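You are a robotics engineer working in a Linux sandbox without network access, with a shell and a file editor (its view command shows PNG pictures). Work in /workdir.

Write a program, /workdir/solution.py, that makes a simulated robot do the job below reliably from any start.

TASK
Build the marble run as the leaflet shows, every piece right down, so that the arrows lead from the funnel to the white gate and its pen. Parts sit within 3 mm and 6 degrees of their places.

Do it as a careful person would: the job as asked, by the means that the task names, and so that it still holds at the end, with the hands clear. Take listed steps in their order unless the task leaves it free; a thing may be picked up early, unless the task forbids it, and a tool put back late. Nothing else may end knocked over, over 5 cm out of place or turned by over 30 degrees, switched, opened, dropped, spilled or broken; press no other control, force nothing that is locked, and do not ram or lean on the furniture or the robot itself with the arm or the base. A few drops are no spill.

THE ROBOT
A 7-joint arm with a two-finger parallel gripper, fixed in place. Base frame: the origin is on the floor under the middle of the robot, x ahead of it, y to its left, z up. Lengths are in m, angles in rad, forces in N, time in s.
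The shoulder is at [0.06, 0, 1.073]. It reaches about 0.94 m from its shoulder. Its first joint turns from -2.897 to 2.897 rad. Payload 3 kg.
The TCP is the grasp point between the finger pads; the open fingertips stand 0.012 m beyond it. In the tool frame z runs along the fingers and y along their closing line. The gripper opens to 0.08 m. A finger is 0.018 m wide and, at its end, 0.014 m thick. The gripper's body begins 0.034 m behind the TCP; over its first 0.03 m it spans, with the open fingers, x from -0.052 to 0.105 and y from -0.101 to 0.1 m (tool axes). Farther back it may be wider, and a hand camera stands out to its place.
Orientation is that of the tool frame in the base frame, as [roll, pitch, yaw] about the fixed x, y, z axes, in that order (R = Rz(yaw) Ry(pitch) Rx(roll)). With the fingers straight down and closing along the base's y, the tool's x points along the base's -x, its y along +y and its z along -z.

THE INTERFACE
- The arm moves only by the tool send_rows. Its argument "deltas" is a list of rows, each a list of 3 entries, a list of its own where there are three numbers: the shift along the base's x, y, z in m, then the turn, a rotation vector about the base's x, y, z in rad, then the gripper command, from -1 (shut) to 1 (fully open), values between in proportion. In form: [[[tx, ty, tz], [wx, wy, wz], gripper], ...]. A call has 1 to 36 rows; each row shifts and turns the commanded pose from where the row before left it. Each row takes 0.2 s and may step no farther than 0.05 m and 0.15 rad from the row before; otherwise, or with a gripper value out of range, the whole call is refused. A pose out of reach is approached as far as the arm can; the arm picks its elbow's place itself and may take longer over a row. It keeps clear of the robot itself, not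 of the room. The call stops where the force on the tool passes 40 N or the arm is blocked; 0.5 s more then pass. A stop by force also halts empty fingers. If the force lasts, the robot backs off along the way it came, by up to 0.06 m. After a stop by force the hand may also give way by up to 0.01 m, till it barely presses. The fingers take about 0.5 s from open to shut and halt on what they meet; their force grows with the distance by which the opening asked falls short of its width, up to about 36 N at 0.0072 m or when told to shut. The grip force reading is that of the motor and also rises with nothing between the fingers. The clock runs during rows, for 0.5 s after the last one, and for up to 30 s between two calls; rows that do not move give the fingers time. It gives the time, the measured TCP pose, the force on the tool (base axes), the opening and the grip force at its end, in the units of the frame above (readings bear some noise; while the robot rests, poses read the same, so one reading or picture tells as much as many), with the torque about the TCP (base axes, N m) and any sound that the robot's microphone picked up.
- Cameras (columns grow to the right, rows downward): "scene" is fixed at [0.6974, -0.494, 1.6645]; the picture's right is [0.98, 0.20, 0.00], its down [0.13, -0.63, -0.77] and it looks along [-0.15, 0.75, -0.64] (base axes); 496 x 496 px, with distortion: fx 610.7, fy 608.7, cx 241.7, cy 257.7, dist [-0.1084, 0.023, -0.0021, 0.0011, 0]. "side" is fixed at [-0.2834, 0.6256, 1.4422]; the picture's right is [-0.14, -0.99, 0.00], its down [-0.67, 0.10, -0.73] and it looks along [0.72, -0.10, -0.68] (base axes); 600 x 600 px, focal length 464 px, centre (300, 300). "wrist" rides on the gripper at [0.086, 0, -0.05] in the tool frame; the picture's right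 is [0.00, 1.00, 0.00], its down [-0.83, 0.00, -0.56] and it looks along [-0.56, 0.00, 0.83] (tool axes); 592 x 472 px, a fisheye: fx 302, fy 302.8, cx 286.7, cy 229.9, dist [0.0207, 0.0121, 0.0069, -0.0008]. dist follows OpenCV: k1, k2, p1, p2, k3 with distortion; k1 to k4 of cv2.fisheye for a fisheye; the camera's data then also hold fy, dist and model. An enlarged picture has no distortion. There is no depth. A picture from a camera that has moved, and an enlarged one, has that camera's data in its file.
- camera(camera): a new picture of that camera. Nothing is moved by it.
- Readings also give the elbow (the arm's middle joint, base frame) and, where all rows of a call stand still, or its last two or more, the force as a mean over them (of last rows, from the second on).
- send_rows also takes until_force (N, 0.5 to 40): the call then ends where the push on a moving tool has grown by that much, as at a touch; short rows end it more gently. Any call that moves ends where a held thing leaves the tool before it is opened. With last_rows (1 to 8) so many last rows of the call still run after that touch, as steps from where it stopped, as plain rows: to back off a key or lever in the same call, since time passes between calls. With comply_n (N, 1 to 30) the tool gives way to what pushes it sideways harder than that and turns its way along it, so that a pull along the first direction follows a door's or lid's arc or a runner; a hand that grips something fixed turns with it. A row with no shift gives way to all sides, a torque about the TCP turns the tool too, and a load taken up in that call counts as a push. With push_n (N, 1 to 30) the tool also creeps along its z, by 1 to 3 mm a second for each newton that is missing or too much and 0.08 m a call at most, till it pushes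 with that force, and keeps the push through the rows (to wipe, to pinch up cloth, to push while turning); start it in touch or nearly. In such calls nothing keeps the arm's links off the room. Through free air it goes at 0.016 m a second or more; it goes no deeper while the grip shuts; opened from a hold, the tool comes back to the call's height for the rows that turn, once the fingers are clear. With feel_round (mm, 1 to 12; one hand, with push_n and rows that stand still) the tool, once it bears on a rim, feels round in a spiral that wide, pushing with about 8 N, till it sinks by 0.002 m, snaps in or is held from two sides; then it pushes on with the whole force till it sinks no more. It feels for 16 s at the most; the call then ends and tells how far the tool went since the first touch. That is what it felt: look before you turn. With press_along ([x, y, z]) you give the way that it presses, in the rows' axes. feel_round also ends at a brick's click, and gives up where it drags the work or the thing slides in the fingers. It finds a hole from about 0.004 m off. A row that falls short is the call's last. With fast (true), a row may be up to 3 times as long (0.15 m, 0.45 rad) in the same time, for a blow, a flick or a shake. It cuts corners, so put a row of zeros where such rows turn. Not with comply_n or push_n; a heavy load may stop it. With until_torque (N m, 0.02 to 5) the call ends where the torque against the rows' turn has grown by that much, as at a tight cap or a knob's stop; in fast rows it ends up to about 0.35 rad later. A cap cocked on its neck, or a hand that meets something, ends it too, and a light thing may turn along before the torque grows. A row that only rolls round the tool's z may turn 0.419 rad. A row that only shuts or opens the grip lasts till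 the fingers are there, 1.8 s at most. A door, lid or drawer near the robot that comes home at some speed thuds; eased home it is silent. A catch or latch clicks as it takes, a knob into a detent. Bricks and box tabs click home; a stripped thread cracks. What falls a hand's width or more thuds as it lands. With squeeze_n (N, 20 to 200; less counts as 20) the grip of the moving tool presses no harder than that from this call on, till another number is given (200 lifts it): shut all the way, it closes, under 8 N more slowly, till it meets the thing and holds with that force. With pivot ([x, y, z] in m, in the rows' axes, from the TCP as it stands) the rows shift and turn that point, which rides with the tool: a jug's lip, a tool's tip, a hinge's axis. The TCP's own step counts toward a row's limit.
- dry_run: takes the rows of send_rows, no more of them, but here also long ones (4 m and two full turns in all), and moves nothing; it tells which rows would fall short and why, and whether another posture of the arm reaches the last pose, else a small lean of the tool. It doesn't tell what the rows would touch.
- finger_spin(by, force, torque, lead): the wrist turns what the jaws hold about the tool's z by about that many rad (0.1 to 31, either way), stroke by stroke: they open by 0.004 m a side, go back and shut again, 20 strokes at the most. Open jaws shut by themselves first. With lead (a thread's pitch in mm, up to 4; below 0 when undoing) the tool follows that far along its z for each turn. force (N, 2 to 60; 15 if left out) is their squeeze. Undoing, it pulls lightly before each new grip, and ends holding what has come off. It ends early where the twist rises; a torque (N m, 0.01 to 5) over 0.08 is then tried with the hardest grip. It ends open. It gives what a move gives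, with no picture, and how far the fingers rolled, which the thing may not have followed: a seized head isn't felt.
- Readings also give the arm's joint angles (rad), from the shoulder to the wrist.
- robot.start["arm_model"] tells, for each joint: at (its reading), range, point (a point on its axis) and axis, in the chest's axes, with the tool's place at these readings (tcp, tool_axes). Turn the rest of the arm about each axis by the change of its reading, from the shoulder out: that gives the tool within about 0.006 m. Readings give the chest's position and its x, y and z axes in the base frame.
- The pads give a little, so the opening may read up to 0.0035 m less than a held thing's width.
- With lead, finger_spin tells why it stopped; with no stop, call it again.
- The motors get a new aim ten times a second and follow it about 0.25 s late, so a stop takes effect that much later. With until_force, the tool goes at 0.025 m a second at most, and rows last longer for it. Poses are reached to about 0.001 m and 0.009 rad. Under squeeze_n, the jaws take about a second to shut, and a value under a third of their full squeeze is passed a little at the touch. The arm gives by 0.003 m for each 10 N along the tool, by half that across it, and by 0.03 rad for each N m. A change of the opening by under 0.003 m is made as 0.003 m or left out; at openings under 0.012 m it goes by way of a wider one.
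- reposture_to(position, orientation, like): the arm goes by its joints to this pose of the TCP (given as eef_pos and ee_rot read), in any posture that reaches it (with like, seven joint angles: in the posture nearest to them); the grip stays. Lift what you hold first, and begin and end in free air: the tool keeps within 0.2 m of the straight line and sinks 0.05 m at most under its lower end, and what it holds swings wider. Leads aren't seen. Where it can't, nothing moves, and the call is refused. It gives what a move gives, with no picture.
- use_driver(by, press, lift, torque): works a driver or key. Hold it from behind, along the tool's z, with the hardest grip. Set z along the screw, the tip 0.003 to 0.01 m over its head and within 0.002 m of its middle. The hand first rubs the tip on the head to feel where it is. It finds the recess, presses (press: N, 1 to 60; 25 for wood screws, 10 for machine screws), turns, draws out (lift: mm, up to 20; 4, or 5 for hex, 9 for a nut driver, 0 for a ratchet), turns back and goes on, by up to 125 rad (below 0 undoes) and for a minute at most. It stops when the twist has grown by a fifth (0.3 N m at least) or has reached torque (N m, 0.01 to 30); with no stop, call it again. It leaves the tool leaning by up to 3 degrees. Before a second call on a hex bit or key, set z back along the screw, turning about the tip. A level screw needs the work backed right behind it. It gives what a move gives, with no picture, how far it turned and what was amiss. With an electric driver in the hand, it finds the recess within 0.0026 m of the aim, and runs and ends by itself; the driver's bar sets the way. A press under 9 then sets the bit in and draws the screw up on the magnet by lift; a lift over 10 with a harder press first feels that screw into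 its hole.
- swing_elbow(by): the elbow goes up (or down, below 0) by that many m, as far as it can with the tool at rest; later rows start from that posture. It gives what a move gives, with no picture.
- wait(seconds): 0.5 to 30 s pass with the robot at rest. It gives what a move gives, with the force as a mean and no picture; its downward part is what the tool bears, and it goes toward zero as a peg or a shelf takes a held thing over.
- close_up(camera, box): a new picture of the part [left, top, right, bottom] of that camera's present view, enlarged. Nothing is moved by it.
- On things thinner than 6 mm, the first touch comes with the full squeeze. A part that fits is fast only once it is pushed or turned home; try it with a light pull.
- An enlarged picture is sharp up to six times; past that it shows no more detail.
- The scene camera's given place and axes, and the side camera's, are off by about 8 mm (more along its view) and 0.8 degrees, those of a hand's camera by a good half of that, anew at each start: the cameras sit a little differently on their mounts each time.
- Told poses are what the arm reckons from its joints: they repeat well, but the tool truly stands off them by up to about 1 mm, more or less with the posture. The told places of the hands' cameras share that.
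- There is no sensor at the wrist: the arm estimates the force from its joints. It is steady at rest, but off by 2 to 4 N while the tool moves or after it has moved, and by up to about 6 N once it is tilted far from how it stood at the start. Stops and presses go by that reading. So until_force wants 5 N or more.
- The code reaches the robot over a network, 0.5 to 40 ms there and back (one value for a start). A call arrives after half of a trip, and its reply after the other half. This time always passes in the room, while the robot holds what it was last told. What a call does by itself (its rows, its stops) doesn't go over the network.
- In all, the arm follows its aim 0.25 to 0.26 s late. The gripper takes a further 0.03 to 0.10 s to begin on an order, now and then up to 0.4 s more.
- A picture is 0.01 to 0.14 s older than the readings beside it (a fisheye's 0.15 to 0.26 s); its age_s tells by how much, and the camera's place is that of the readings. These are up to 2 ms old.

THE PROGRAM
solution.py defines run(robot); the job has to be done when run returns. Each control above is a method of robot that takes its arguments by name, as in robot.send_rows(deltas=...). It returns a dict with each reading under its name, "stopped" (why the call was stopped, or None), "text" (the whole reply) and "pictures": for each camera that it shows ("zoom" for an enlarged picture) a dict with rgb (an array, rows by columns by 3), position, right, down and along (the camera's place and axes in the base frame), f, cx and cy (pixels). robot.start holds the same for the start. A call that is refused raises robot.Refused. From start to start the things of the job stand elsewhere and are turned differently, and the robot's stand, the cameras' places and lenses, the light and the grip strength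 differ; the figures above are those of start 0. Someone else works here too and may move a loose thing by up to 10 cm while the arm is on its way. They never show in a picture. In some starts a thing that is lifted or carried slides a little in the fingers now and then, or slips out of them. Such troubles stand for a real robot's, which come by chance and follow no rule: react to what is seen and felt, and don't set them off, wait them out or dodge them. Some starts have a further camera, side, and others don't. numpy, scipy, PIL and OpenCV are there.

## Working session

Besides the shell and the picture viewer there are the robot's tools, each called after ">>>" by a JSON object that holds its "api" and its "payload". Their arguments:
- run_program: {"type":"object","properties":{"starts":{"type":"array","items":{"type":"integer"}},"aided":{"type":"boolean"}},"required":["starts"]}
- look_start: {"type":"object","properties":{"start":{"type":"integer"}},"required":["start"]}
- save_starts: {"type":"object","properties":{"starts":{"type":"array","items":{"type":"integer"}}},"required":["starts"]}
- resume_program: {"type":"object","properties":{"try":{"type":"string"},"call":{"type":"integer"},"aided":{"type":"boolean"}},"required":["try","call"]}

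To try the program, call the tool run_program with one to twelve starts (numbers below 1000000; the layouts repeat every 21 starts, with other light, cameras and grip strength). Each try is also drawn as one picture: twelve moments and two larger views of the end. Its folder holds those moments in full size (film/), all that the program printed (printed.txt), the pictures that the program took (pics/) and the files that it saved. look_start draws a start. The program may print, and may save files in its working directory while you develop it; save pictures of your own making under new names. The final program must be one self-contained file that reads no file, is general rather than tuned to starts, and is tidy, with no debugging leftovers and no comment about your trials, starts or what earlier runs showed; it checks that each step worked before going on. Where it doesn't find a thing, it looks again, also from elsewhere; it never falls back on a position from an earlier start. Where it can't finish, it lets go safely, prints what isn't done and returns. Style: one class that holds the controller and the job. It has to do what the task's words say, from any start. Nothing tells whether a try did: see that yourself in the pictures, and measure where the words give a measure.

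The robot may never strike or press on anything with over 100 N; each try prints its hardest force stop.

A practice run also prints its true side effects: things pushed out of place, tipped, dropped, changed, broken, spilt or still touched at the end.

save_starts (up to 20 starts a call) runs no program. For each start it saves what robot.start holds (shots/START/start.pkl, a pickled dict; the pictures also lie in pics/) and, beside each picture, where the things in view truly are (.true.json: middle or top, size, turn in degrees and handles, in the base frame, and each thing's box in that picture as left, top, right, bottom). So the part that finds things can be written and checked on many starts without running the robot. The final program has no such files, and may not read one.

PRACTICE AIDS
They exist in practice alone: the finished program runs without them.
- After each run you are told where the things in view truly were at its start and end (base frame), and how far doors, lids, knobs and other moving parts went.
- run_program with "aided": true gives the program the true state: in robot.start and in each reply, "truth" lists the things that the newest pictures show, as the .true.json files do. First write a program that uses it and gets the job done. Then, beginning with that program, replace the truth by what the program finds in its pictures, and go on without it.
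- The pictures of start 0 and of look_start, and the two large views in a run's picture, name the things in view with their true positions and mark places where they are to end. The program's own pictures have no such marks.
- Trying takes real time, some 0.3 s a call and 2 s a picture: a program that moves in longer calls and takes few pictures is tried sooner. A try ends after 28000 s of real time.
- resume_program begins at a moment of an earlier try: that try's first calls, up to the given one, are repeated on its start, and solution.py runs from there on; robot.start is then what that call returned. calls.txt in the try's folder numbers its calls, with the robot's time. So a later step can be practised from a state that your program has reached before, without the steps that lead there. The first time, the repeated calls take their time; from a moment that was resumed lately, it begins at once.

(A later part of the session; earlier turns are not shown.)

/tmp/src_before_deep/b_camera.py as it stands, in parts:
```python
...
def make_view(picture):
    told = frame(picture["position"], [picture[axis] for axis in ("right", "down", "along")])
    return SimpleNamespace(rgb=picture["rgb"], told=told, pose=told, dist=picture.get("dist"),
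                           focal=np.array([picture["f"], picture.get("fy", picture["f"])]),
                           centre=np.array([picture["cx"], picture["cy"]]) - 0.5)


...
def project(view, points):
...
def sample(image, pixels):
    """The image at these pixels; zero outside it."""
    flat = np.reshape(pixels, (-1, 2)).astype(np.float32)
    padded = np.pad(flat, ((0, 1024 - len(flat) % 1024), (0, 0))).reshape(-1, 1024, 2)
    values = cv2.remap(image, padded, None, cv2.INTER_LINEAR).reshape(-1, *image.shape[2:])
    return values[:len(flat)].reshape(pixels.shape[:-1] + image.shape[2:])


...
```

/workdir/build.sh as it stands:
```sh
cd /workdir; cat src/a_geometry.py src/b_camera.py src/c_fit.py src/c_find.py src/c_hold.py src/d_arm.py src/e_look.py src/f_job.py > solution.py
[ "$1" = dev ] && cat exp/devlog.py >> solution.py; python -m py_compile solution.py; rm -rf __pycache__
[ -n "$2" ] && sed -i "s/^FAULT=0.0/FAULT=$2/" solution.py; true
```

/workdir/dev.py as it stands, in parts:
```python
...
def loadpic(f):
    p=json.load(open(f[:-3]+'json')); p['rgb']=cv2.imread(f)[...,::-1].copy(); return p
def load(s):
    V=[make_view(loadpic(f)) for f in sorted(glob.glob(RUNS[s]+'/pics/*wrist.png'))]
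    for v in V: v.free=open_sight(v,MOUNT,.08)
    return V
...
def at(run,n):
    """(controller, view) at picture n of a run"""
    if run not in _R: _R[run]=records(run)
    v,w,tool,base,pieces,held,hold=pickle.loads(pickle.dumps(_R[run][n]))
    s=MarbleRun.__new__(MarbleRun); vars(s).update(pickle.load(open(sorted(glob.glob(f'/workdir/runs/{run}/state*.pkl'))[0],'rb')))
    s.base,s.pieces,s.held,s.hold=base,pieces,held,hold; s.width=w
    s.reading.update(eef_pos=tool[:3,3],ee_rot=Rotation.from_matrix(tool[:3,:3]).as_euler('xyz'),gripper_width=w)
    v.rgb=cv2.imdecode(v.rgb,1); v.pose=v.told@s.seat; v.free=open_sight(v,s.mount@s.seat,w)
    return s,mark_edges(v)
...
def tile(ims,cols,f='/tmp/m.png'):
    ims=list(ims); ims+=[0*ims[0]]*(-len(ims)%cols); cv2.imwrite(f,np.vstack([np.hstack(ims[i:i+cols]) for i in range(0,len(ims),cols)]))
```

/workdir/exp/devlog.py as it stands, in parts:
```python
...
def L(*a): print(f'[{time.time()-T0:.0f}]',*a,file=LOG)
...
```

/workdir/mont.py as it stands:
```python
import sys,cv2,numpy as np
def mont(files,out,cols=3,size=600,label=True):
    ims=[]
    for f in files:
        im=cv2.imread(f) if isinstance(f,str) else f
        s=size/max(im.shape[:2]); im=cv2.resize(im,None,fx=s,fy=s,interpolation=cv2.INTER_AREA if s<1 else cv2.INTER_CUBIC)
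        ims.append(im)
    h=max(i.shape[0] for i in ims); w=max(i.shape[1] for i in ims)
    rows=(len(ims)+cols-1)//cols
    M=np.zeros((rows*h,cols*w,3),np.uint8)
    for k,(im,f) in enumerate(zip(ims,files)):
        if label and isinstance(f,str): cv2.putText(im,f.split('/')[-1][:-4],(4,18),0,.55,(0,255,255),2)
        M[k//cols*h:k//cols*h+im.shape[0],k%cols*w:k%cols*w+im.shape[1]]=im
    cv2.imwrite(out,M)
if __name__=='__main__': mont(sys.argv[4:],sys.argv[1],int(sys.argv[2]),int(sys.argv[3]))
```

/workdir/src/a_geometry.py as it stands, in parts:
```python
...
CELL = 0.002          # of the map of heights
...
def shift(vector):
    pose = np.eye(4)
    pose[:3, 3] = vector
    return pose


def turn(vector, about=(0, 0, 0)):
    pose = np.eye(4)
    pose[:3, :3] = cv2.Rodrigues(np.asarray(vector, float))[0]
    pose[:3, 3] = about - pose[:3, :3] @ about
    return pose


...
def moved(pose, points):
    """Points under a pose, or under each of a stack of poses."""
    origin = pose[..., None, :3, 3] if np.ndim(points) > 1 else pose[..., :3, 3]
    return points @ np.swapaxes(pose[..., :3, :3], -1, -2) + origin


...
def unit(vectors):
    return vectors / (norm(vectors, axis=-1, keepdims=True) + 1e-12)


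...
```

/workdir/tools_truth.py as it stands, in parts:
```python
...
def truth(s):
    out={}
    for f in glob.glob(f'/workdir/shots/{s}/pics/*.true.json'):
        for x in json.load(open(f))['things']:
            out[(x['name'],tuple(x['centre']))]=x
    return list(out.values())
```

```bash
cd /workdir && for s in 315 316 318 328; do echo == $s; grep seated runs/032_start$s/log.txt | cut -c1-110; done; cat runs/032_start315/printed.txt; head -5 runs/032_start315/calls.txt; ls runs/032_start315/pics | tail -4; cat tools_truth.py
```

```text
== 315
[374]   seated 0 blue True (0.3 0.3 0.2)(0.2 0.3 105.8)
[478]   seated 1 blue True (0.3 -0.2 0.1)(-0.2 0.4 5.8)
[573]   seated 2 white True (0.4 0.0 0.1)(0.2 -0.1 -0.9)
[755]   seated 3 blue True (0.8 0.3 0.2)(-0.1 0.2 -7.5)
[954]   seated 4 red True (0.0 0.2 -0.2)(0.2 -0.2 0.4)
[1203]   seated 5 green True (0.5 0.9 0.0)(-0.1 -0.1 -0.8)
[1334]   seated 6 yellow True (0.9 0.4 -0.2)(0.1 0.0 48.0)
[1491]   seated 7 orange True (0.5 0.9 0.0)(-0.2 -0.3 -0.8)
[1619]   seated 8 yellow True (0.6 0.8 -0.1)(0.2 0.1 -4.0)
[1759]   seated 9 teal True (0.9 -0.1 0.1)(0.4 -0.1 4.7)
[1915]   seated 10 purple True (0.4 0.6 -0.2)(0.3 -0.1 0.1)
[2026]   seated 11 yellow True (1.3 0.9 -0.5)(0.2 -0.1 4.2)
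[2178]   seated 12 pink True (0.7 0.4 -0.4)(0.2 -0.1 1.6)
[2193]   seated 9 teal True (0.9 0.0 -0.1)(0.3 -0.1 5.3)
== 316
[382]   seated 0 blue True (0.0 0.5 -1.5)(0.1 0.3 10.7)
[480]   seated 1 blue True (-0.2 0.9 -1.8)(-0.1 0.1 25.6)
[607]   seated 2 white True (-0.0 0.2 -0.4)(0.2 0.1 1.8)
[706]   seated 3 blue True (0.3 0.4 -0.7)(0.0 0.1 6.2)
[812]   seated 4 red True (-0.1 -0.2 -0.2)(-0.1 -0.0 -0.2)
[934]   seated 5 green True (-0.3 0.3 -0.2)(0.1 -0.0 -0.6)
[1042]   seated 6 yellow True (0.2 -0.4 -0.6)(-0.8 0.4 31.7)
[1173]   seated 7 orange True (0.0 -0.3 -0.3)(-0.1 -0.1 -0.3)
[1301]   seated 8 yellow True (-0.3 -0.4 -0.7)(-0.1 0.3 -19.0)
[1416]   seated 9 teal True (0.7 0.5 -0.7)(0.3 -0.3 127.0)
[1556]   seated 10 purple True (0.3 -0.2 -0.3)(0.1 0.1 -0.3)
[1651]   seated 11 yellow True (-0.0 -0.2 -1.3)(0.1 0.5 -44.0)
[1792]   seated 12 pink True (0.4 -0.6 -0.7)(0.1 0.1 2.0)
[1813]   seated 9 teal True (0.6 1.1 -0.5)(-0.1 -0.2 122.9)
== 318
[371]   seated 0 blue True (-0.2 0.6 -1.4)(0.1 0.6 -5.4)
[473]   seated 1 blue True (0.1 -0.3 -0.5)(-0.2 0.3 7.2)
[572]   seated 2 white False (0.2 0.4 -0.4)(0.2 0.2 -2.7)
[597]   seated 2 white True (0.1 0.4 -0.2)(0.4 0.1 -2.9)
[703]   seated 3 blue True (0.2 0.3 -1.1)(-0.1 0.8 115.0)
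[893]   seated 4 red True (0.2 -0.4 0.2)(-0.1 0.2 0.3)
[1012]   seated 5 green True (-0.1 0.2 0.1)(-0.0 0.0 -0.5)
[1123]   seated 6 yellow True (0.3 -1.1 -0.8)(-2.8 1.9 60.4)
[1252]   seated 7 orange True (-0.1 0.4 0.1)(-0.1 0.0 -0.8)
[1376]   seated 8 yellow True (0.3 0.2 -0.3)(-0.7 0.2 -18.5)
[1492]   seated 9 teal True (-0.1 -0.2 -0.4)(0.8 0.2 0.4)
[1640]   seated 10 purple True (0.2 0.3 0.1)(0.2 0.2 0.4)
[1772]   seated 11 yellow True (-0.2 1.0 -0.4)(0.0 0.4 -9.6)
[1867]   seated 12 pink True (0.2 1.5 -1.5)(0.4 -0.4 55.1)
[1885]   seated 9 teal True (-0.2 -0.1 -0.3)(0.3 0.1 -0.2)
== 328
[376]   seated 0 blue True (0.1 0.2 -1.3)(-0.1 0.5 -0.6)
[474]   seated 1 blue True (-0.1 1.4 -1.2)(-0.2 0.2 54.3)
[729]   seated 2 white True (0.3 -0.4 -0.4)(0.3 0.3 -0.6)
[824]   seated 3 blue True (-0.2 0.4 -1.1)(-0.4 0.5 -57.1)
[931]   seated 4 red True (-0.0 0.2 -0.3)(0.3 -0.2 -0.4)
[1069]   seated 5 green True (0.5 0.6 -0.4)(0.4 -0.4 -0.2)
[1174]   seated 6 yellow True (0.2 -0.8 -1.1)(-2.3 0.2 -23.8)
[1302]   seated 7 orange True (0.6 -0.0 -0.5)(-0.1 0.0 -0.4)
[1417]   seated 8 yellow True (0.1 -0.6 -1.6)(-1.9 1.4 -6.0)
[1605]   seated 9 teal True (0.3 -0.0 -1.0)(0.3 0.1 9.1)
[1742]   seated 10 purple True (0.1 -0.6 -1.0)(0.1 0.1 0.1)
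[1994]   seated 11 yellow True (0.5 -0.1 -2.1)(-1.0 0.5 -8.1)
[2089]   seated 12 pink True (0.7 -0.2 -2.0)(-0.0 0.1 15.1)
[2104]   seated 9 teal True (0.5 -0.0 -1.4)(-0.0 0.1 4.2)
The marble run is built.
1 2.6 s send_rows
2 3.3 s send_rows
3 4.3 s wait
4 4.3 s camera
5 8.4 s send_rows
895_wrist.json
895_wrist.png
897_zoom.json
897_zoom.png
import json,glob
def truth(s):
    out={}
    for f in glob.glob(f'/workdir/shots/{s}/pics/*.true.json'):
        for x in json.load(open(f))['things']:
            out[(x['name'],tuple(x['centre']))]=x
    return list(out.values())
```

View /workdir/runs/032_start315/film.png

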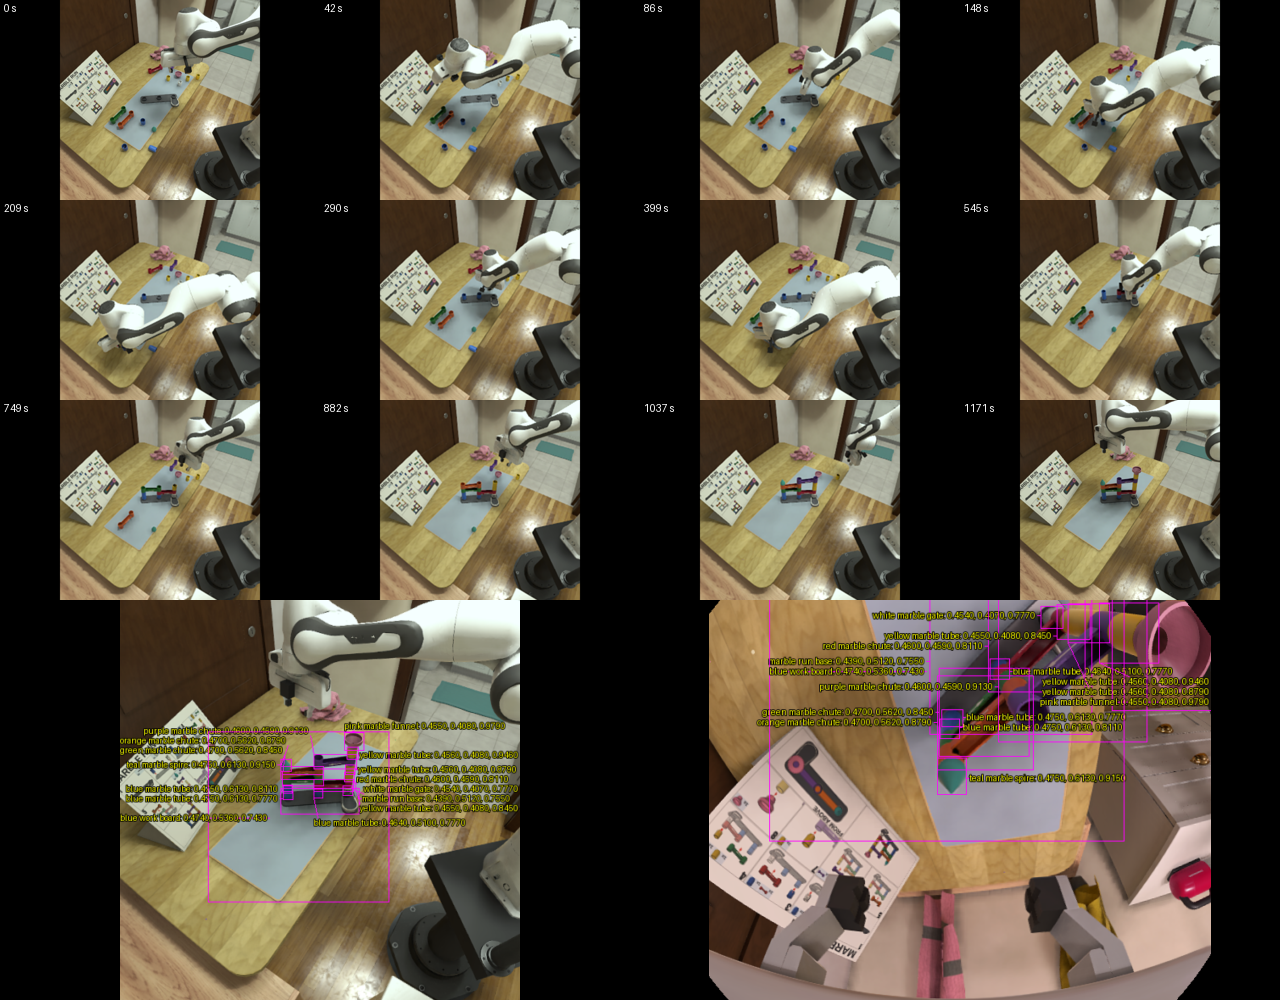

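```bash
cd /workdir && cat src/b_camera.py src/c_fit.py
```

```text
# The hand's camera

def make_view(picture):
    told = frame(picture["position"], [picture[axis] for axis in ("right", "down", "along")])
    return SimpleNamespace(rgb=picture["rgb"], told=told, pose=told, dist=picture.get("dist"),
                           focal=np.array([picture["f"], picture.get("fy", picture["f"])]),
                           centre=np.array([picture["cx"], picture["cy"]]) - 0.5)


def stretch(view, angle):
    """The fisheye's radius at an angle off its axis, over that angle."""
    return np.polyval([*view.dist[::-1], 1], np.minimum(angle, 1.6) ** 2)


def project(view, points):
    local = (points - view.pose[:3, 3]) @ view.pose[:3, :3]
    if view.dist is None:
        return local[..., :2] / np.maximum(local[..., 2:], 0.001) * view.focal + view.centre
    across = np.hypot(local[..., :1], local[..., 1:2]) + 1e-9
    angle = np.arctan2(across, local[..., 2:])
    return local[..., :2] * (angle * stretch(view, angle) / across) * view.focal + view.centre


def rays(view, pixels):
    """The pixels' directions in the camera's own frame."""
    flat = (pixels - view.centre) / view.focal
    radius = norm(flat, axis=-1, keepdims=True)
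    angle = np.arctan(radius)
    if view.dist is not None:
        for _ in range(8):
            angle = radius / stretch(view, angle)
    return np.concatenate([unit(flat) * np.sin(angle), np.cos(angle)], -1)


def sample(image, pixels):
    """The image at these pixels; zero outside it."""
    flat = np.reshape(pixels, (-1, 2)).astype(np.float32)
    padded = np.pad(flat, ((0, 1024 - len(flat) % 1024), (0, 0))).reshape(-1, 1024, 2)
    values = cv2.remap(image, padded, None, cv2.INTER_LINEAR).reshape(-1, *image.shape[2:])
    return values[:len(flat)].reshape(pixels.shape[:-1] + image.shape[2:])


def crossings(eye, points, quads):
    """How far beyond each point its line of sight crosses each quadrilateral; infinite for a miss."""
    corners, sight = (quads - eye).astype(np.float32), (points - eye).astype(np.float32)
    normals = np.cross(corners[:, 2] - corners[:, 0], corners[:, 3] - corners[:, 1])
    offsets = (corners[:, 0] * normals).sum(1)
    walls = np.cross(corners, np.roll(corners, -1, 1) - corners) * np.copysign(1, offsets)[:, None, None]
    inside = (sight @ walls.transpose(1, 2, 0) >= 0).all(0)
    return np.where(inside, (offsets / (sight @ normals.T + 1e-20) - 1) * norm(sight, axis=1)[:, None], np.inf)


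def open_sight(view, mount, opening):
    """The part of a picture that shows neither the hand nor the lens's dark corners."""
    height, width = view.rgb.shape[:2]
    sight = rays(view, np.stack(np.meshgrid(np.arange(1.5, width, 4), np.arange(1.5, height, 4)), -1))
    hand = np.concatenate([block_faces(block) for block in hand_blocks(opening)[:7]])
    free = np.isinf(crossings(mount[:3, 3], moved(mount, sight.reshape(-1, 3)), hand)).all(1).reshape(sight.shape[:2])
    free = cv2.erode((free & (sight[..., 2] > 0.47)).astype(np.uint8), np.ones((3, 3)))
    return cv2.resize(free, (width, height), interpolation=cv2.INTER_NEAREST)


def match_views(views):
    """Spots that two views share: the numbers of both views, and the spot's ray in each."""
    sift, spots, pairs = cv2.SIFT_create(1500, contrastThreshold=0.015, enable_precise_upscale=True), [], []
    for view in views:
        keys, looks = sift.detectAndCompute(cv2.cvtColor(view.rgb, cv2.COLOR_RGB2GRAY), view.free)
        spots.append((rays(view, np.array([key.pt for key in keys])), np.sqrt(looks / looks.sum(1, keepdims=True))))
    for i, j in combinations(range(len(views)), 2):
        apart = 1 - spots[i][1] @ spots[j][1].T
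        nearest, best = apart.argmin(1), np.partition(apart, 1, axis=1)
        sure = np.flatnonzero((best[:, 0] < 0.55 * best[:, 1]) & (apart.argmin(0)[nearest] == np.arange(len(apart))))
        pairs += [((i, j), (spots[i][0][k], spots[j][0][nearest[k]])) for k in sure]
    return map(np.array, zip(*pairs))


def calibrate(views):
    """How the camera truly sits against its told place, and the room's spots that show it."""
    numbers, sights = match_views(views)
    told = np.array([view.told for view in views])

    def lines(x):
        poses = (told @ shift(x[:3]) @ turn(x[3:]))[numbers]
        return poses[..., :3, 3].swapaxes(0, 1), (poses[..., :3, :3] @ sights[..., None])[..., 0].swapaxes(0, 1)

    def misses(x):
        (here, there), (a, b) = lines(x)
        planes = np.cross(there - here, [a, b])
        return (planes[0] * b).sum(1) / (norm(planes, axis=(0, 2)) + 1e-9)
    x = np.zeros(6)
    for noise in (0.01, 0.003, 0.001):
        x = least_squares(misses, x, loss="cauchy", f_scale=noise, x_scale=0.01).x
    (here, there), (a, b) = lines(x)
    across = np.cross(a, b)
    depth = (np.cross(there - here, b) * across).sum(1) / ((across ** 2).sum(1) + 1e-12)
    good = (abs(misses(x)) < 0.0025) & (norm(across, axis=1) > 0.2) & (depth > 0.1)
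    return shift(x[:3]) @ turn(x[3:]), (here + a * depth[:, None])[good]


def overlay(views, images, points):
    """What each view's image holds at these points; NaN where the view doesn't show them."""
    layers = []
    for view, image in zip(views, images):
        pixels = project(view, points)
        layers.append(sample(image, pixels).astype(np.float32))
        layers[-1][sample(view.free, pixels) == 0] = np.nan
    return np.array(layers)


def middling(layers):
    """The median of the layers that aren't NaN; zero where all are."""
    count = np.isfinite(layers).sum(0, keepdims=True)
    ranks = np.concatenate([(count - 1) // 2, count // 2])
    return np.nan_to_num(np.take_along_axis(np.sort(layers, 0), ranks, 0).mean(0))


# Fitting shapes to pictures. A thing has a kind, a pose and a scale.

def sized(thing):
    return thing.pose @ np.diag([thing.scale] * 3 + [1])


def surface(thing):
    return moved(sized(thing), SURFACE[thing.kind])


def middle(thing):
    return moved(sized(thing), MIDDLE)


def mark_edges(view):
    """Adds the picture's smoothed tones, and its edges' strengths and (doubled) angles."""
    tones = cv2.GaussianBlur(np.sqrt(view.rgb + np.float32(5)), (0, 0), 0.8)
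    right, down = cv2.Sobel(tones, -1, 1, 0), cv2.Sobel(tones, -1, 0, 1)
    power = (right ** 2 + down ** 2).sum(2)
    grain = max(float(np.median(power[view.free > 0])), 0.3)
    view.tones, view.strength = tones / grain ** 0.5, power / (power + 6 * grain)
    view.angles = np.dstack([(right ** 2 - down ** 2).sum(2), (2 * right * down).sum(2)])
    view.angles /= (power + 6 * grain)[..., None]
    return view


def outline(things, eye, others=(), shapes=FINE):
    """The things' edges that show from the eye, as short strokes: two ends x strokes x 3. An edge
    just in front of a parallel face of the same thing doesn't show."""
    sides, strokes = [], []
    for thing in [*things, *others]:
        shape, pose = shapes[thing.kind], sized(thing)
        front = ((moved(inv(pose), eye) - shape.quads[:, 0]) * shape.normals).sum(1) > 0
        sides.append((shape, pose, front, moved(pose, shape.quads[front])))
    for shape, pose, front, own in sides[:len(things)]:
        edge = (front[shape.one] != front[shape.other]) | (shape.sharp & front[shape.one])
        lines = moved(pose, shape.strokes[:, edge])
        faces = np.where(front[shape.one], shape.one, shape.other)[edge]
        parallel = shape.normals[faces] @ shape.normals[front].T > 0.9
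        beyond = crossings(eye, lines.mean(0), own)
        lines = lines[:, ~((beyond < -0.0003) | (parallel & (beyond > 0.001) & (beyond < 0.01))).any(1)]
        for quads in (side[3] for side in sides if side[3] is not own):
            corners = unit(quads.reshape(-1, 3) - eye)
            hidden = unit(lines[0] - eye) @ corners.mean(0) >= (corners @ corners.mean(0)).min()
            if hidden.any():
                hidden[hidden] = crossings(eye, lines[:, hidden].mean(0), quads).min(1) < -0.0003
                lines = lines[:, ~hidden]
        strokes.append(lines)
    return np.concatenate(strokes, 1)


def draw(view, strokes):
    """The strokes' pixels, normals and lengths in a picture; no length where it doesn't show them."""
    starts, ends = project(view, strokes)
    pixels, ways = (starts + ends) / 2, ends - starts
    return pixels, unit(ways)[:, ::-1] * [1, -1], norm(ways, axis=1) * sample(view.free, pixels)


def agreement(things, views, shifts=np.zeros((1, 3)), others=(), shapes=FINE, doubt=30):
    """How well the outline runs along the pictures' edges (up to 1), for each shift of the things.
    An outline of which fewer pixels show than the doubt counts for little."""
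    total, length = np.zeros(len(shifts)), doubt
    for view in views:
        strokes = outline(things, view.pose[:3, 3], others, shapes)
        pixels, normals, lengths = draw(view, strokes)
        rates = (project(view, strokes[0] + 1e-4 * np.eye(3)[:, None]) - project(view, strokes[0])) / 1e-4
        found = sample(view.angles, np.float32(pixels) + np.tensordot(np.float32(shifts), np.float32(rates), 1))
        wanted = lengths * [np.cos(2 * bearing(normals)), np.sin(2 * bearing(normals))]
        total, length = total + found.reshape(len(shifts), -1) @ wanted.T.ravel(), length + lengths.sum()
    return total / length


def nearest_edges(view, pixels, normals, reach):
    """How far along its normal each pixel lies from an edge within about that reach, and a weight."""
    steps = np.arange(-round(2.5 * reach) - 1.5, round(2.5 * reach) + 2, 0.5)
    tones = sample(view.tones, pixels[:, None] + normals[:, None] * steps[:, None])
    slope = norm(tones[:, 2:] - tones[:, :-2], axis=2)
    before, here, after, steps = slope[:, :-2], slope[:, 1:-1], slope[:, 2:], steps[2:-2]
    trust = (here > before) * (here >= after) * here ** 2 / (here ** 2 + 0.15)
    best = np.arange(len(pixels)), (trust * here ** 0.3 * np.exp(-0.5 * (steps / reach) ** 2)).argmax(1)
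    bend = np.minimum(before - 2 * here + after, -1e-6)
    miss = steps[best[1]] + np.clip(0.25 * (before - after) / bend, -0.5, 0.5)[best]
    return miss, trust[best] / (1 + (miss / reach) ** 2) ** 2


def fit(things, views, motion, spread, slack, others=()):
    """The parameters x, about as large as spread at most, for which motion(x, view) lays the
    things' outline on the pictures' edges. At first these may lie off it by slack (m)."""
    x = np.zeros(len(spread))
    for stage in (1, 0.5, 0.25, 0.1):
        seen = [(view, outline(things, moved(inv(motion(x, view)), view.pose[:3, 3]), others)) for view in views]
        for _ in range(3):
            stiffness, pull = np.eye(len(x)), -x / spread
            for view, strokes in seen:
                now = moved(motion(x, view), strokes)
                pixels, normals, lengths = draw(view, now)
                if lengths.sum() > 20:
                    zoom = view.focal[0] / np.average(norm(now[0] - view.pose[:3, 3], axis=1), weights=lengths)
                    miss, weight = nearest_edges(view, pixels, normals, max(stage * slack * zoom, 0.8))
                    nudges = np.array([motion(x + nudge, view) for nudge in 0.001 * np.diag(spread)])
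                    effect = ((project(view, moved(nudges, strokes[0])) - project(view, now[0])) * normals).sum(2)
                    weighted = 0.15 * weight * lengths * effect / 0.001
                    stiffness, pull = stiffness + weighted @ effect.T / 0.001, pull + weighted @ miss
            x += np.linalg.solve(stiffness, pull) * spread
    return x


def fit_motion(things, views, slack, turns, others=()):
    """The rigid motion that fits things to pictures; turns: how far they may be off about x, y, z."""
    centre = np.mean([middle(thing) for thing in things], 0)

    def motion(x, _view=None):
        return shift(x[:3]) @ turn(x[3:], centre)
    return motion(fit(things, views, motion, np.array([slack] * 3 + list(turns)), slack, others))


def fit_camera(base, views, slack):
    """Fits the camera's seat, the kit's scale and the base's pose together. Gives the change of the seat."""
    centre = base.pose[:3, 3]

    def resized(x):
        return changed(base, pose=shift(x[6:9]) @ turn(x[9:12], centre) @ base.pose, scale=base.scale + x[12])

    def seat(x):
        return shift(x[:3]) @ turn(x[3:6])

    def motion(x, view):
        return view.pose @ inv(view.pose @ seat(x)) @ sized(resized(x)) @ inv(sized(base))
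    x = fit([base], views, motion, np.array([0.01] * 9 + [0.002, 0.002, 0.1, 0.1]), slack)
    vars(base).update(vars(resized(x)))
    return seat(x)


def grid(*steps):
    """All points with these x, y and z."""
    return np.stack(np.meshgrid(*steps, indexing="ij"), -1).reshape(-1, 3)


def around(reach, gap):
    return np.arange(-round(reach / gap), round(reach / gap) + 1) * gap


def coarse(view, point, pixel):
    """A smaller copy of a view, whose pixels are that wide (m) at the point."""
    factor = min(1.0, norm(point - view.pose[:3, 3]) / pixel / view.focal[0])
    rgb, free = (cv2.resize(image, None, None, factor, factor, cv2.INTER_AREA) for image in (view.rgb, view.free))
    return mark_edges(changed(view, rgb=rgb, free=free, focal=view.focal * factor,
                              centre=(view.centre + 0.5) * factor - 0.5))


def best_of(guesses, views, shifts, others=(), shapes=ROUGH):
    """The guess that agrees best with the pictures, under the best of the shifts."""
    scores = np.array([agreement([guess], views, shifts, others, shapes) for guess in guesses])
    which, way = np.unravel_index(scores.argmax(), scores.shape)
    return changed(guesses[which], pose=shift(shifts[way]) @ guesses[which].pose, score=scores.max())
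```

```bash
cd /workdir && cat src/c_find.py
```

```text
# Finding the board, the base and the pieces

def plan_view(views, images, pose, half, gap):
    """Points over a rectangle of the pose's x-y plane, and what most of the images hold there."""
    xs, ys = around(half[0], gap), around(half[1], gap)
    points = moved(pose, grid(xs, ys, [0])).reshape(len(xs), len(ys), 3)
    return points, middling(overlay(views, images, points))


def find_level(views, near):
    """The height at which the views agree best on what lies round a point."""
    images = [cv2.GaussianBlur(np.log(view.rgb + np.float32(10)), (0, 0), 2) for view in views]

    def discord(rise):
        layers = overlay(views, images, near + grid(around(0.25, 0.006), around(0.25, 0.006), [rise]))
        return np.nanmean(abs(layers - middling(layers)))
    return near[2] + min(around(0.15, 0.003), key=discord)


def find_board(views, near):
    """The pale blue board at a point's height: its pose (x away from the robot) and half sizes."""
    points, rgb = plan_view(views, [view.rgb for view in views], shift(near), (0.6, 0.6), 0.003)
    blueness = np.clip(128 + 200 * (rgb[..., 2] - rgb[..., 0]) / (rgb[..., 2] + rgb[..., 0] + 1), 60, 135)
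    close = (norm(points - near, axis=2) < 0.3) & rgb.any(2)
    limit = cv2.threshold(blueness[close].astype(np.uint8), 0, 1, cv2.THRESH_OTSU)[0]
    patches = ndimage.label(ndimage.binary_opening((blueness > limit) & rgb.any(2), iterations=7))[0]
    patch = patches == 1 + np.bincount(patches[close])[1:].argmax()
    spots = points[ndimage.binary_fill_holes(patch)]

    def bounds(yaw):
        return np.percentile(moved(turn(-yaw * Z), spots), [1, 99], axis=0)
    yaw = min(bearing(spots.mean(0)) + around(0.78, 0.01), key=lambda yaw: np.ptp(bounds(yaw), 0)[:2].prod())
    return SimpleNamespace(pose=turn(yaw * Z) @ shift(bounds(yaw).mean(0)), half=np.ptp(bounds(yaw), 0)[:2] * 0.515)


def facing(views, point, count):
    """The nearest views that show most of what is round a point."""
    points = point + grid(around(0.02, 0.02), around(0.02, 0.02), [0])
    showing = [view for view in views if sample(view.free, project(view, points)).mean() > 0.7]
    return sorted(showing, key=lambda view: norm(point - view.pose[:3, 3]) / view.focal[0])[:count]


def likely_places(points, likeness, kind):
    """Poses at which a kind's footprint covers most of a plan view's likeness, the best first."""
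    gap, heading = norm(points[1, 0] - points[0, 0]), bearing(points[1, 0] - points[0, 0])
    yaws = circle(72 if kind in ("base", "chute") else 1)
    half, matches = int(norm(SURFACE[kind][:, :2], axis=1).max() / gap) + 1, []
    for yaw in yaws:
        footprint = np.zeros((2 * half + 1, 2 * half + 1), np.float32)
        footprint[tuple((moved(turn(yaw * Z), SURFACE[kind])[:, :2] / gap + half + 0.5).astype(int).T)] = 1
        matches.append(cv2.filter2D(likeness, -1, footprint, borderType=cv2.BORDER_CONSTANT))
    match, way = np.max(matches, 0), np.argmax(matches, 0)
    while match.max() > 1:
        cell = np.unravel_index(match.argmax(), match.shape)
        yield shift(points[cell]) @ turn((heading + yaws[way[cell]]) * Z)
        match *= np.interp(norm(points - points[cell], axis=2), (0.019, 0.02, 0.02 + half * gap), (0, 0.75, 1))


def find_base(views, board):
    """The base, roughly: a dark grey plate on the board."""
    points, rgb = plan_view(views, [view.rgb for view in views], board.pose, board.half + 0.05, 0.004)
    dark = np.clip(1 - rgb.max(2) / np.median(rgb.max(2)) - np.ptp(rgb, 2) / (rgb.max(2) + 1), 0, 0.25)
    pose = next(likely_places(points, dark, "base"), board.pose)
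    guesses = [SimpleNamespace(colour="grey", kind="base", pose=pose @ turn((flip + yaw) * Z), scale=1 + more)
               for flip, yaw, more in product(circle(2), around(0.09, 0.03), around(0.12, 0.03))]
    views = [coarse(view, pose[:3, 3], 0.002) for view in facing(views, pose[:3, 3], 6)]
    base = best_of(guesses, views, grid(around(0.018, 0.003), around(0.018, 0.003), [-0.005]))
    return best_of([base], views, grid(around(0.004, 0.002), around(0.004, 0.002), around(0.016, 0.002)))


def tone(points, views):
    """The prevailing colour at these points."""
    return middling(overlay(views, [view.rgb for view in views], points).reshape(-1, 3)) + 1


def colour_miss(rgb, colour):
    """How unlike a named colour these tones are, taken against grey; up to 1 is alike."""
    hue, saturation, _ = np.moveaxis(cv2.cvtColor(np.float32(rgb).reshape(-1, 1, 3), cv2.COLOR_RGB2HSV)
                                     .reshape(rgb.shape), -1, 0)
    if colour == "white":
        return saturation / 0.3
    return np.hypot(wrapped(np.radians(hue - HUES[colour])) / 0.45, np.maximum(0.35 - saturation, 0) / 0.15)


def resting(piece, place, tilt, yaw, spin=0.0, pitch=0.0):
    """The piece at rest with its middle over a place: spun about its axis, tilted and turned."""
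    attitude = turn(yaw * Z) @ turn(pitch * Y) @ turn(tilt * X) @ turn(spin * Z)
    piece = changed(piece, pose=attitude @ shift(-piece.scale * MIDDLE))
    return changed(piece, pose=shift(place - surface(piece)[:, 2].min() * Z) @ piece.pose)


def spun(piece, angle):
    return changed(piece, pose=piece.pose @ turn(angle * Z))


def find_window(gate, views, others):
    """The gate, spun so that its window lies where the pictures show it."""
    return max((spun(gate, spin) for spin in circle(120)),
               key=lambda guess: agreement([guess], views, others=others, shapes=WINDOW, doubt=150)[0])


def recognise(piece, spot, heading, views, others, propped=False):
    """The piece as it best explains the pictures near a spot on the table, with its score. For a
    chute, the heading is about that of its length. Propped on other things, it may lie anyhow."""
    views = facing(views, spot + MIDDLE, 7)
    small, guesses = [coarse(view, spot, 0.0018 if propped else 0.0014) for view in views[:5]], []
    tilts, pitches, rises, gap = RESTS[piece.kind], [0], [0, BOARD, 2 * BOARD], 0.0025
    if propped:
        tilts, pitches = (circle(12), around(0.44, 0.11)) if piece.kind == "chute" else (circle(24)[:13], [0])
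        rises, gap = np.arange(0, 0.045, 0.004), 0.0035
    shifts = grid(around(0.0175, gap), around(0.0175, gap), rises)
    for tilt in tilts:
        if piece.kind == "chute":
            yaws = heading + around(0.21, 28 * gap) + circle(2)[:, None]
        else:
            yaws = circle(24).reshape(4, 6) if np.sin(tilt) > 0.1 else [[0]]
        for near in yaws:
            poses = [resting(piece, spot, tilt, yaw, 0, pitch) for yaw, pitch in product(near, pitches)]
            guess = best_of(poses, small, shifts)
            if piece.kind == "gate":
                guess = best_of([spun(guess, spin) for spin in circle(16)], small, grid(*[around(0.002, 0.002)] * 3))
            guesses.append(changed(guess, score=agreement([guess], small, others=others, shapes=ROUGH)[0]))
    guesses = sorted(guesses, key=lambda guess: -guess.score)[:6]
    fits = [refit(guess, views, others) for guess in guesses if guess.score > max(0.8 * guesses[0].score, 0.3)]
    return max(fits, key=lambda found: evidence(found, views, others) * (1 + 0.07 * found.pose[2, 2]),
               default=guesses[0])


def sighting(things, views, others=()):
    """The things' agreement with the pictures, less what the grain round about would give as well."""
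    scores = agreement(things, views, grid(*[[0, -0.008, 0.008]] * 2, [0]), others)
    return scores[0] - 0.5 * max(np.percentile(scores, 30), 0)


def outline_length(thing, views, others):
    return sum(draw(view, outline([thing], view.pose[:3, 3], others))[2].sum() for view in views)


def evidence(piece, views, others):
    """A piece's score, weighed so that of two poses that fit the one with more edges counts more."""
    return piece.score * outline_length(piece, views, others) ** 0.3


def refit(piece, views, others, slack=0.003):
    """The piece, fitted to the pictures from its present pose, with its score."""
    piece = changed(piece, pose=fit_motion([piece], views, slack, (0.05, 0.05, 0.1), others) @ piece.pose)
    coincides = within(0.002, nearby(others, middle(piece)), surface(piece)).mean() > 0.5
    return changed(piece, score=0 if coincides else sighting([piece], views, others))


def polish(piece, views, others):
    """A last, fine fit. It begins with a search, as edges close together are easily mistaken."""
    tilts = around(2, 1) * (0.006 if piece.kind == "chute" else 0.015)
    guesses = [changed(piece, pose=turn(tilt, middle(piece)) @ piece.pose) for tilt in grid(tilts, tilts, [0])]
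    return refit(best_of(guesses, views, grid(*[around(0.0009, 0.0003)] * 3), others, FINE), views, others, 0.0003)


def find_slid(piece, tool, view, others):
    """A held piece at its pose or, if the picture shows it better so, slid and tipped between the pads."""
    sight, across, fits = unit((tool - view.pose)[:3, 3]), tool[:3, 1], []
    slides = grid(around(0.028, 0.0007), around(0.001, 0.0005), [0]) @ [np.cross(across, sight), across, sight]
    tipped = [turn(tilt * across, tool[:3, 3]) @ piece.pose for tilt in around(0.56, 0.04)]
    for pixel in (0.0008, 0.0015):
        small = [coarse(view, tool[:3, 3], pixel)]
        guesses = [best_of([changed(piece, pose=shift(depth * sight) @ pose) for pose in tipped], small, slides)
                   for depth in 0.006 + around(0.016, 0.002)]
        guesses.sort(key=lambda guess: -guess.score)
        fits += [refit(refit(guess, small, others, 0.002), [view], others, 0.0007) for guess in guesses[:3]]
    slid, same = max(fits, key=lambda found: found.score), refit(piece, [view], others, 0.0015)
    return polish(slid if slid.score > same.score + 0.03 else same, [view], others)


def find_askew(piece, views, others):
    """The piece at its pose or, if the pictures show it better so, askew on its socket's rim."""
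    pitch = 0.1 if piece.kind == "chute" else 0.4
    guesses = [changed(piece, pose=piece.pose @ turn(tilt, SPIGOT * Z))
               for tilt in grid(around(0.4, 0.1), around(pitch, pitch / 4), [0])]
    shifts = grid(around(0.012, 0.002), around(0.012, 0.002), 0.006 + around(0.008, 0.002))
    small = [coarse(view, middle(piece), 0.001) for view in views]
    askew, same = refit(best_of(guesses, small, shifts, others), views, others), refit(piece, views, others)
    return askew if askew.score > same.score + 0.03 else same


def busy(view):
    """Where a picture has edges of all directions close together."""
    return cv2.GaussianBlur(view.strength, (0, 0), 7) - norm(cv2.GaussianBlur(view.angles, (0, 0), 7), axis=2)


def core(piece):
    return middle(piece) + grid(*[around(0.008, 0.002)] * 3)


def colour_misses(piece, views, grey, colours):
    """How unlike each of these colours the piece looks, allowing for views in which it is hidden."""
    tones = np.array([tone(core(piece), [view]) for view in views]) / grey
    return np.array([np.percentile(colour_miss(tones, colour), 35, method="lower") for colour in colours])


def within(gap, things, points):
    """Which points lie within a gap of the things; seen from above, if the points have no height."""
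    taken = np.concatenate([np.empty((0, 3)), *map(surface, things)])[:, :points.shape[-1]]
    return cKDTree(taken).query(points, distance_upper_bound=gap)[0] < gap


def own_score(piece, views, others):
    """The piece's score on those edges alone that the other things don't account for."""
    views = [changed(view, angles=view.angles.copy()) for view in views]
    for view in views if others else ():
        width = max(5, round(0.003 * view.focal[0] / norm(middle(piece) - view.pose[:3, 3])))
        strokes = project(view, outline(others, view.pose[:3, 3])).clip(-9999, 9999).round().astype(np.int32)
        cv2.polylines(view.angles, strokes.transpose(1, 0, 2).copy(), False, (0, 0), width - 1)
    return sighting([piece], views, others)


def seen_past(view, things):
    """A copy of a view that leaves out what these things hide."""
    free = view.free.copy()
    for thing in things:
        for quad in project(view, moved(sized(thing), ROUGH[thing.kind].quads)):
            cv2.fillConvexPoly(free, quad.round().astype(np.int32), 0)
    return changed(view, free=free)


def nearby(things, point):
    return [thing for thing in things if norm(middle(thing) - point) < (0.25 if thing.kind == "base" else 0.15)]


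def search_places(pieces, places, views, grey, known, taken, propped):
    """Looks for pieces of one kind at these places, and pairs what it finds with them by colour.
    What shows in one view alone is never sure."""
    finds, pairs = [], []
    for place in places:
        spot, heading = place[:3, 3] - MIDDLE, bearing(place[:3, 0])
        found = recognise(pieces[0], spot, heading, views, nearby(known, spot), propped)
        showing = facing(views, middle(found), 7)
        if found.score < FAINT or not showing or within(0.002, taken, core(found)[:, :2]).any():
            continue
        apart = [not within(0.002, [other], core(found)[:, :2]).any() for other in finds]
        better = [other for other in compress(finds, apart) if other.score > min(found.score, SURE)]
        found.score = min(own_score(found, showing, nearby(known + better, spot)), SEEN * len(showing))
        found.miss = colour_misses(found, showing, grey, [piece.colour for piece in pieces])
        to_beat = max([FAINT] + [other.score for other, clear in zip(finds, apart) if not clear])
        if found.score > to_beat and found.miss.min() < 1:
            finds = [*compress(finds, apart), found]
            worth = np.array([(other.miss < 1) * (other.score - 0.2 * other.miss ** 2) for other in finds])
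            pairs = [(finds[i], pieces[j]) for i, j in zip(*linear_sum_assignment(-worth)) if worth[i, j]]
        if sum(other.score > SURE for other, _ in pairs) == len(pieces):
            break
    return pairs


def find_pieces(wanted, views, board, grey, known, propped=False):
    """Looks for the wanted pieces on and round the board, and gives a pose and a score to those that
    show. If they may be propped, it also looks on top of known things of other colours."""
    level, half = board.pose @ shift([0.05, 0, MIDDLE[2] - BOARD]), board.half + (0.17, 0.22)
    views = [seen_past(view, [thing for thing in known if thing.pose[2, 3] > level[2, 3]]) for view in views]
    points, rgb = plan_view(views, [view.rgb for view in views], level, half, 0.004)
    edges, known = plan_view(views, [busy(view) for view in views], level, half, 0.004)[1], list(known)
    for kind in KINDS:
        pieces, places = [piece for piece in wanted if piece.kind == kind], []
        counts = Counter(piece.colour for piece in pieces)
        taken = [thing for thing in known if thing.colour in counts or not propped]
        for colour, count in counts.items():
            likeness = cv2.GaussianBlur(edges * np.exp(-colour_miss(rgb / grey, colour) ** 4), (0, 0), 1)
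            likeness -= 0.8 * ndimage.grey_opening(ndimage.grey_closing(likeness, 3), 19)    # too wide for a piece
            likeness *= ~within(0.006, taken, points[..., :2])
            ranked = islice(likely_places(points, likeness, kind), 5 * count + (0 if propped else 12))
            places += [(rank / count, pose) for rank, pose in enumerate(ranked)]
        places = [pose for _, pose in sorted(places, key=lambda place: place[0])]
        for found, piece in search_places(pieces, places, views, grey, known, taken, propped):
            piece.pose, piece.score = found.pose, found.score
            known.append(piece)
```

```bash
cd /workdir; sh build.sh && awk 'length>120' solution.py | wc -l; grep -n "open(\|pickle\|imwrite\|print(" solution.py; python -m pyflakes solution.py 2>&1 | head
```

```text
0
1589:                print(f"Setback: {setback}.")
1605:        print(f"Not built in: {left}." if left else "The marble run is built.")
python3.13: No module named pyflakes
```

```bash
cd /workdir; cat > /tmp/t2.py <<'EOF'
from dev import *
ims=[]; done=set()
for d in sorted(glob.glob('/workdir/runs/03[12]_start*')):
    S=int(d.split('start')[1]); L=[t for t in truth(S%21) if 'leaflet' in t['name']] or [t for t in truth(S%21+21) if 'leaflet' in t['name']]
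    if S%21 in done or not L: continue
    done.add(S%21); t=L[0]
    st=pickle.load(open(sorted(glob.glob(d+'/state*.pkl'))[0],'rb'))
    pose=shift(t['centre'])@turn(np.radians(t['yaw'])*Z)
    u,w=np.meshgrid(np.linspace(-.21,.21,330),np.linspace(.14,-.14,220))
    P=moved(pose,np.stack([u,w*.34-.045,w*.94],-1).reshape(-1,3)).reshape(*u.shape,3)
    best=None
    for f in sorted(glob.glob(d+'/pics/*wrist.png'))[:45]:
        v=make_view(loadpic(f)); v.pose=v.told@st['seat']
        px=project(v,P[::20,::20]); ok=((px>10)&(px<(580,340))).all(2).mean()
        c=project(v,P[[0,0,-1,-1],[0,-1,-1,0]]); a=cv2.contourArea(c.astype(np.float32))*ok**6
        if best is None or a>best[0]: best=(a,v)
    im=np.ascontiguousarray(sample(best[1].rgb,project(best[1],P))[...,::-1]); cv2.putText(im,str(S%21),(4,20),0,.7,(0,0,255),2); ims.append(im)
print(sorted(done)); tile(ims,5)
EOF
./py /tmp/t2.py
```

```text
[4]
```

View /tmp/m.png

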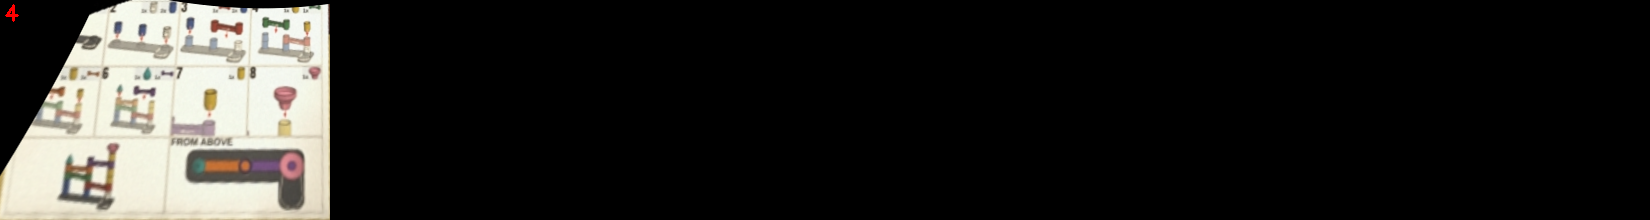

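```bash
cd /workdir && cat > /tmp/t2.py <<'EOF'
from dev import *
ims={}
for d in sorted(glob.glob('/workdir/runs/03[12]_start*')):
    S=int(d.split('start')[1])
    if S%21 in ims: continue
    st=pickle.load(open(sorted(glob.glob(d+'/state*.pkl'))[0],'rb'))
    G=st['ground']; z0=st['board'].pose[2,3]; i,j=np.nonzero((G>z0+.02)&(G<z0+.25))
    Q=np.c_[(i-400)*CELL+st['centre'][0],(j-400)*CELL+st['centre'][1],G[i,j]]
    rng=np.random.default_rng(0); best=None
    for _ in range(200):
        a,b,c=Q[rng.integers(len(Q),size=3)]; n=unit(np.cross(b-a,c-a)); on=abs((Q-a)@n)<.003
        if norm(n)>.5 and (best is None or on.sum()>best[0].sum()): best=(on,n)
    c=Q[best[0]].mean(0); n=best[1]*np.sign(best[1][2]); r=unit(np.cross(Z,n)); up=np.cross(n,r)
    u,w=np.meshgrid(np.linspace(-.24,.24,320),np.linspace(.14,-.16,200))
    P=c+u[...,None]*r+w[...,None]*up
    best=None
    for f in sorted(glob.glob(d+'/pics/*wrist.png')):
        v=make_view(loadpic(f)); v.pose=v.told@st['seat']
        px=project(v,P[::20,::20]); ok=((px>10)&(px<(580,340))).all(2).mean()
        k=project(v,P[[0,0,-1,-1],[0,-1,-1,0]]); a=cv2.contourArea(k.astype(np.float32))*ok**6
        if best is None or a>best[0]: best=(a,v)
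    im=np.ascontiguousarray(sample(best[1].rgb,project(best[1],P))[...,::-1]); cv2.putText(im,str(S%21),(4,20),0,.7,(0,0,255),2); ims[S%21]=im
print(sorted(ims)); tile([ims[k] for k in sorted(ims)],5)
EOF
./py /tmp/t2.py
```

```text
[0, 1, 2, 3, 4, 5, 6, 7, 8, 9, 10, 11, 12, 13, 14, 15, 16, 17, 18, 19, 20]
```

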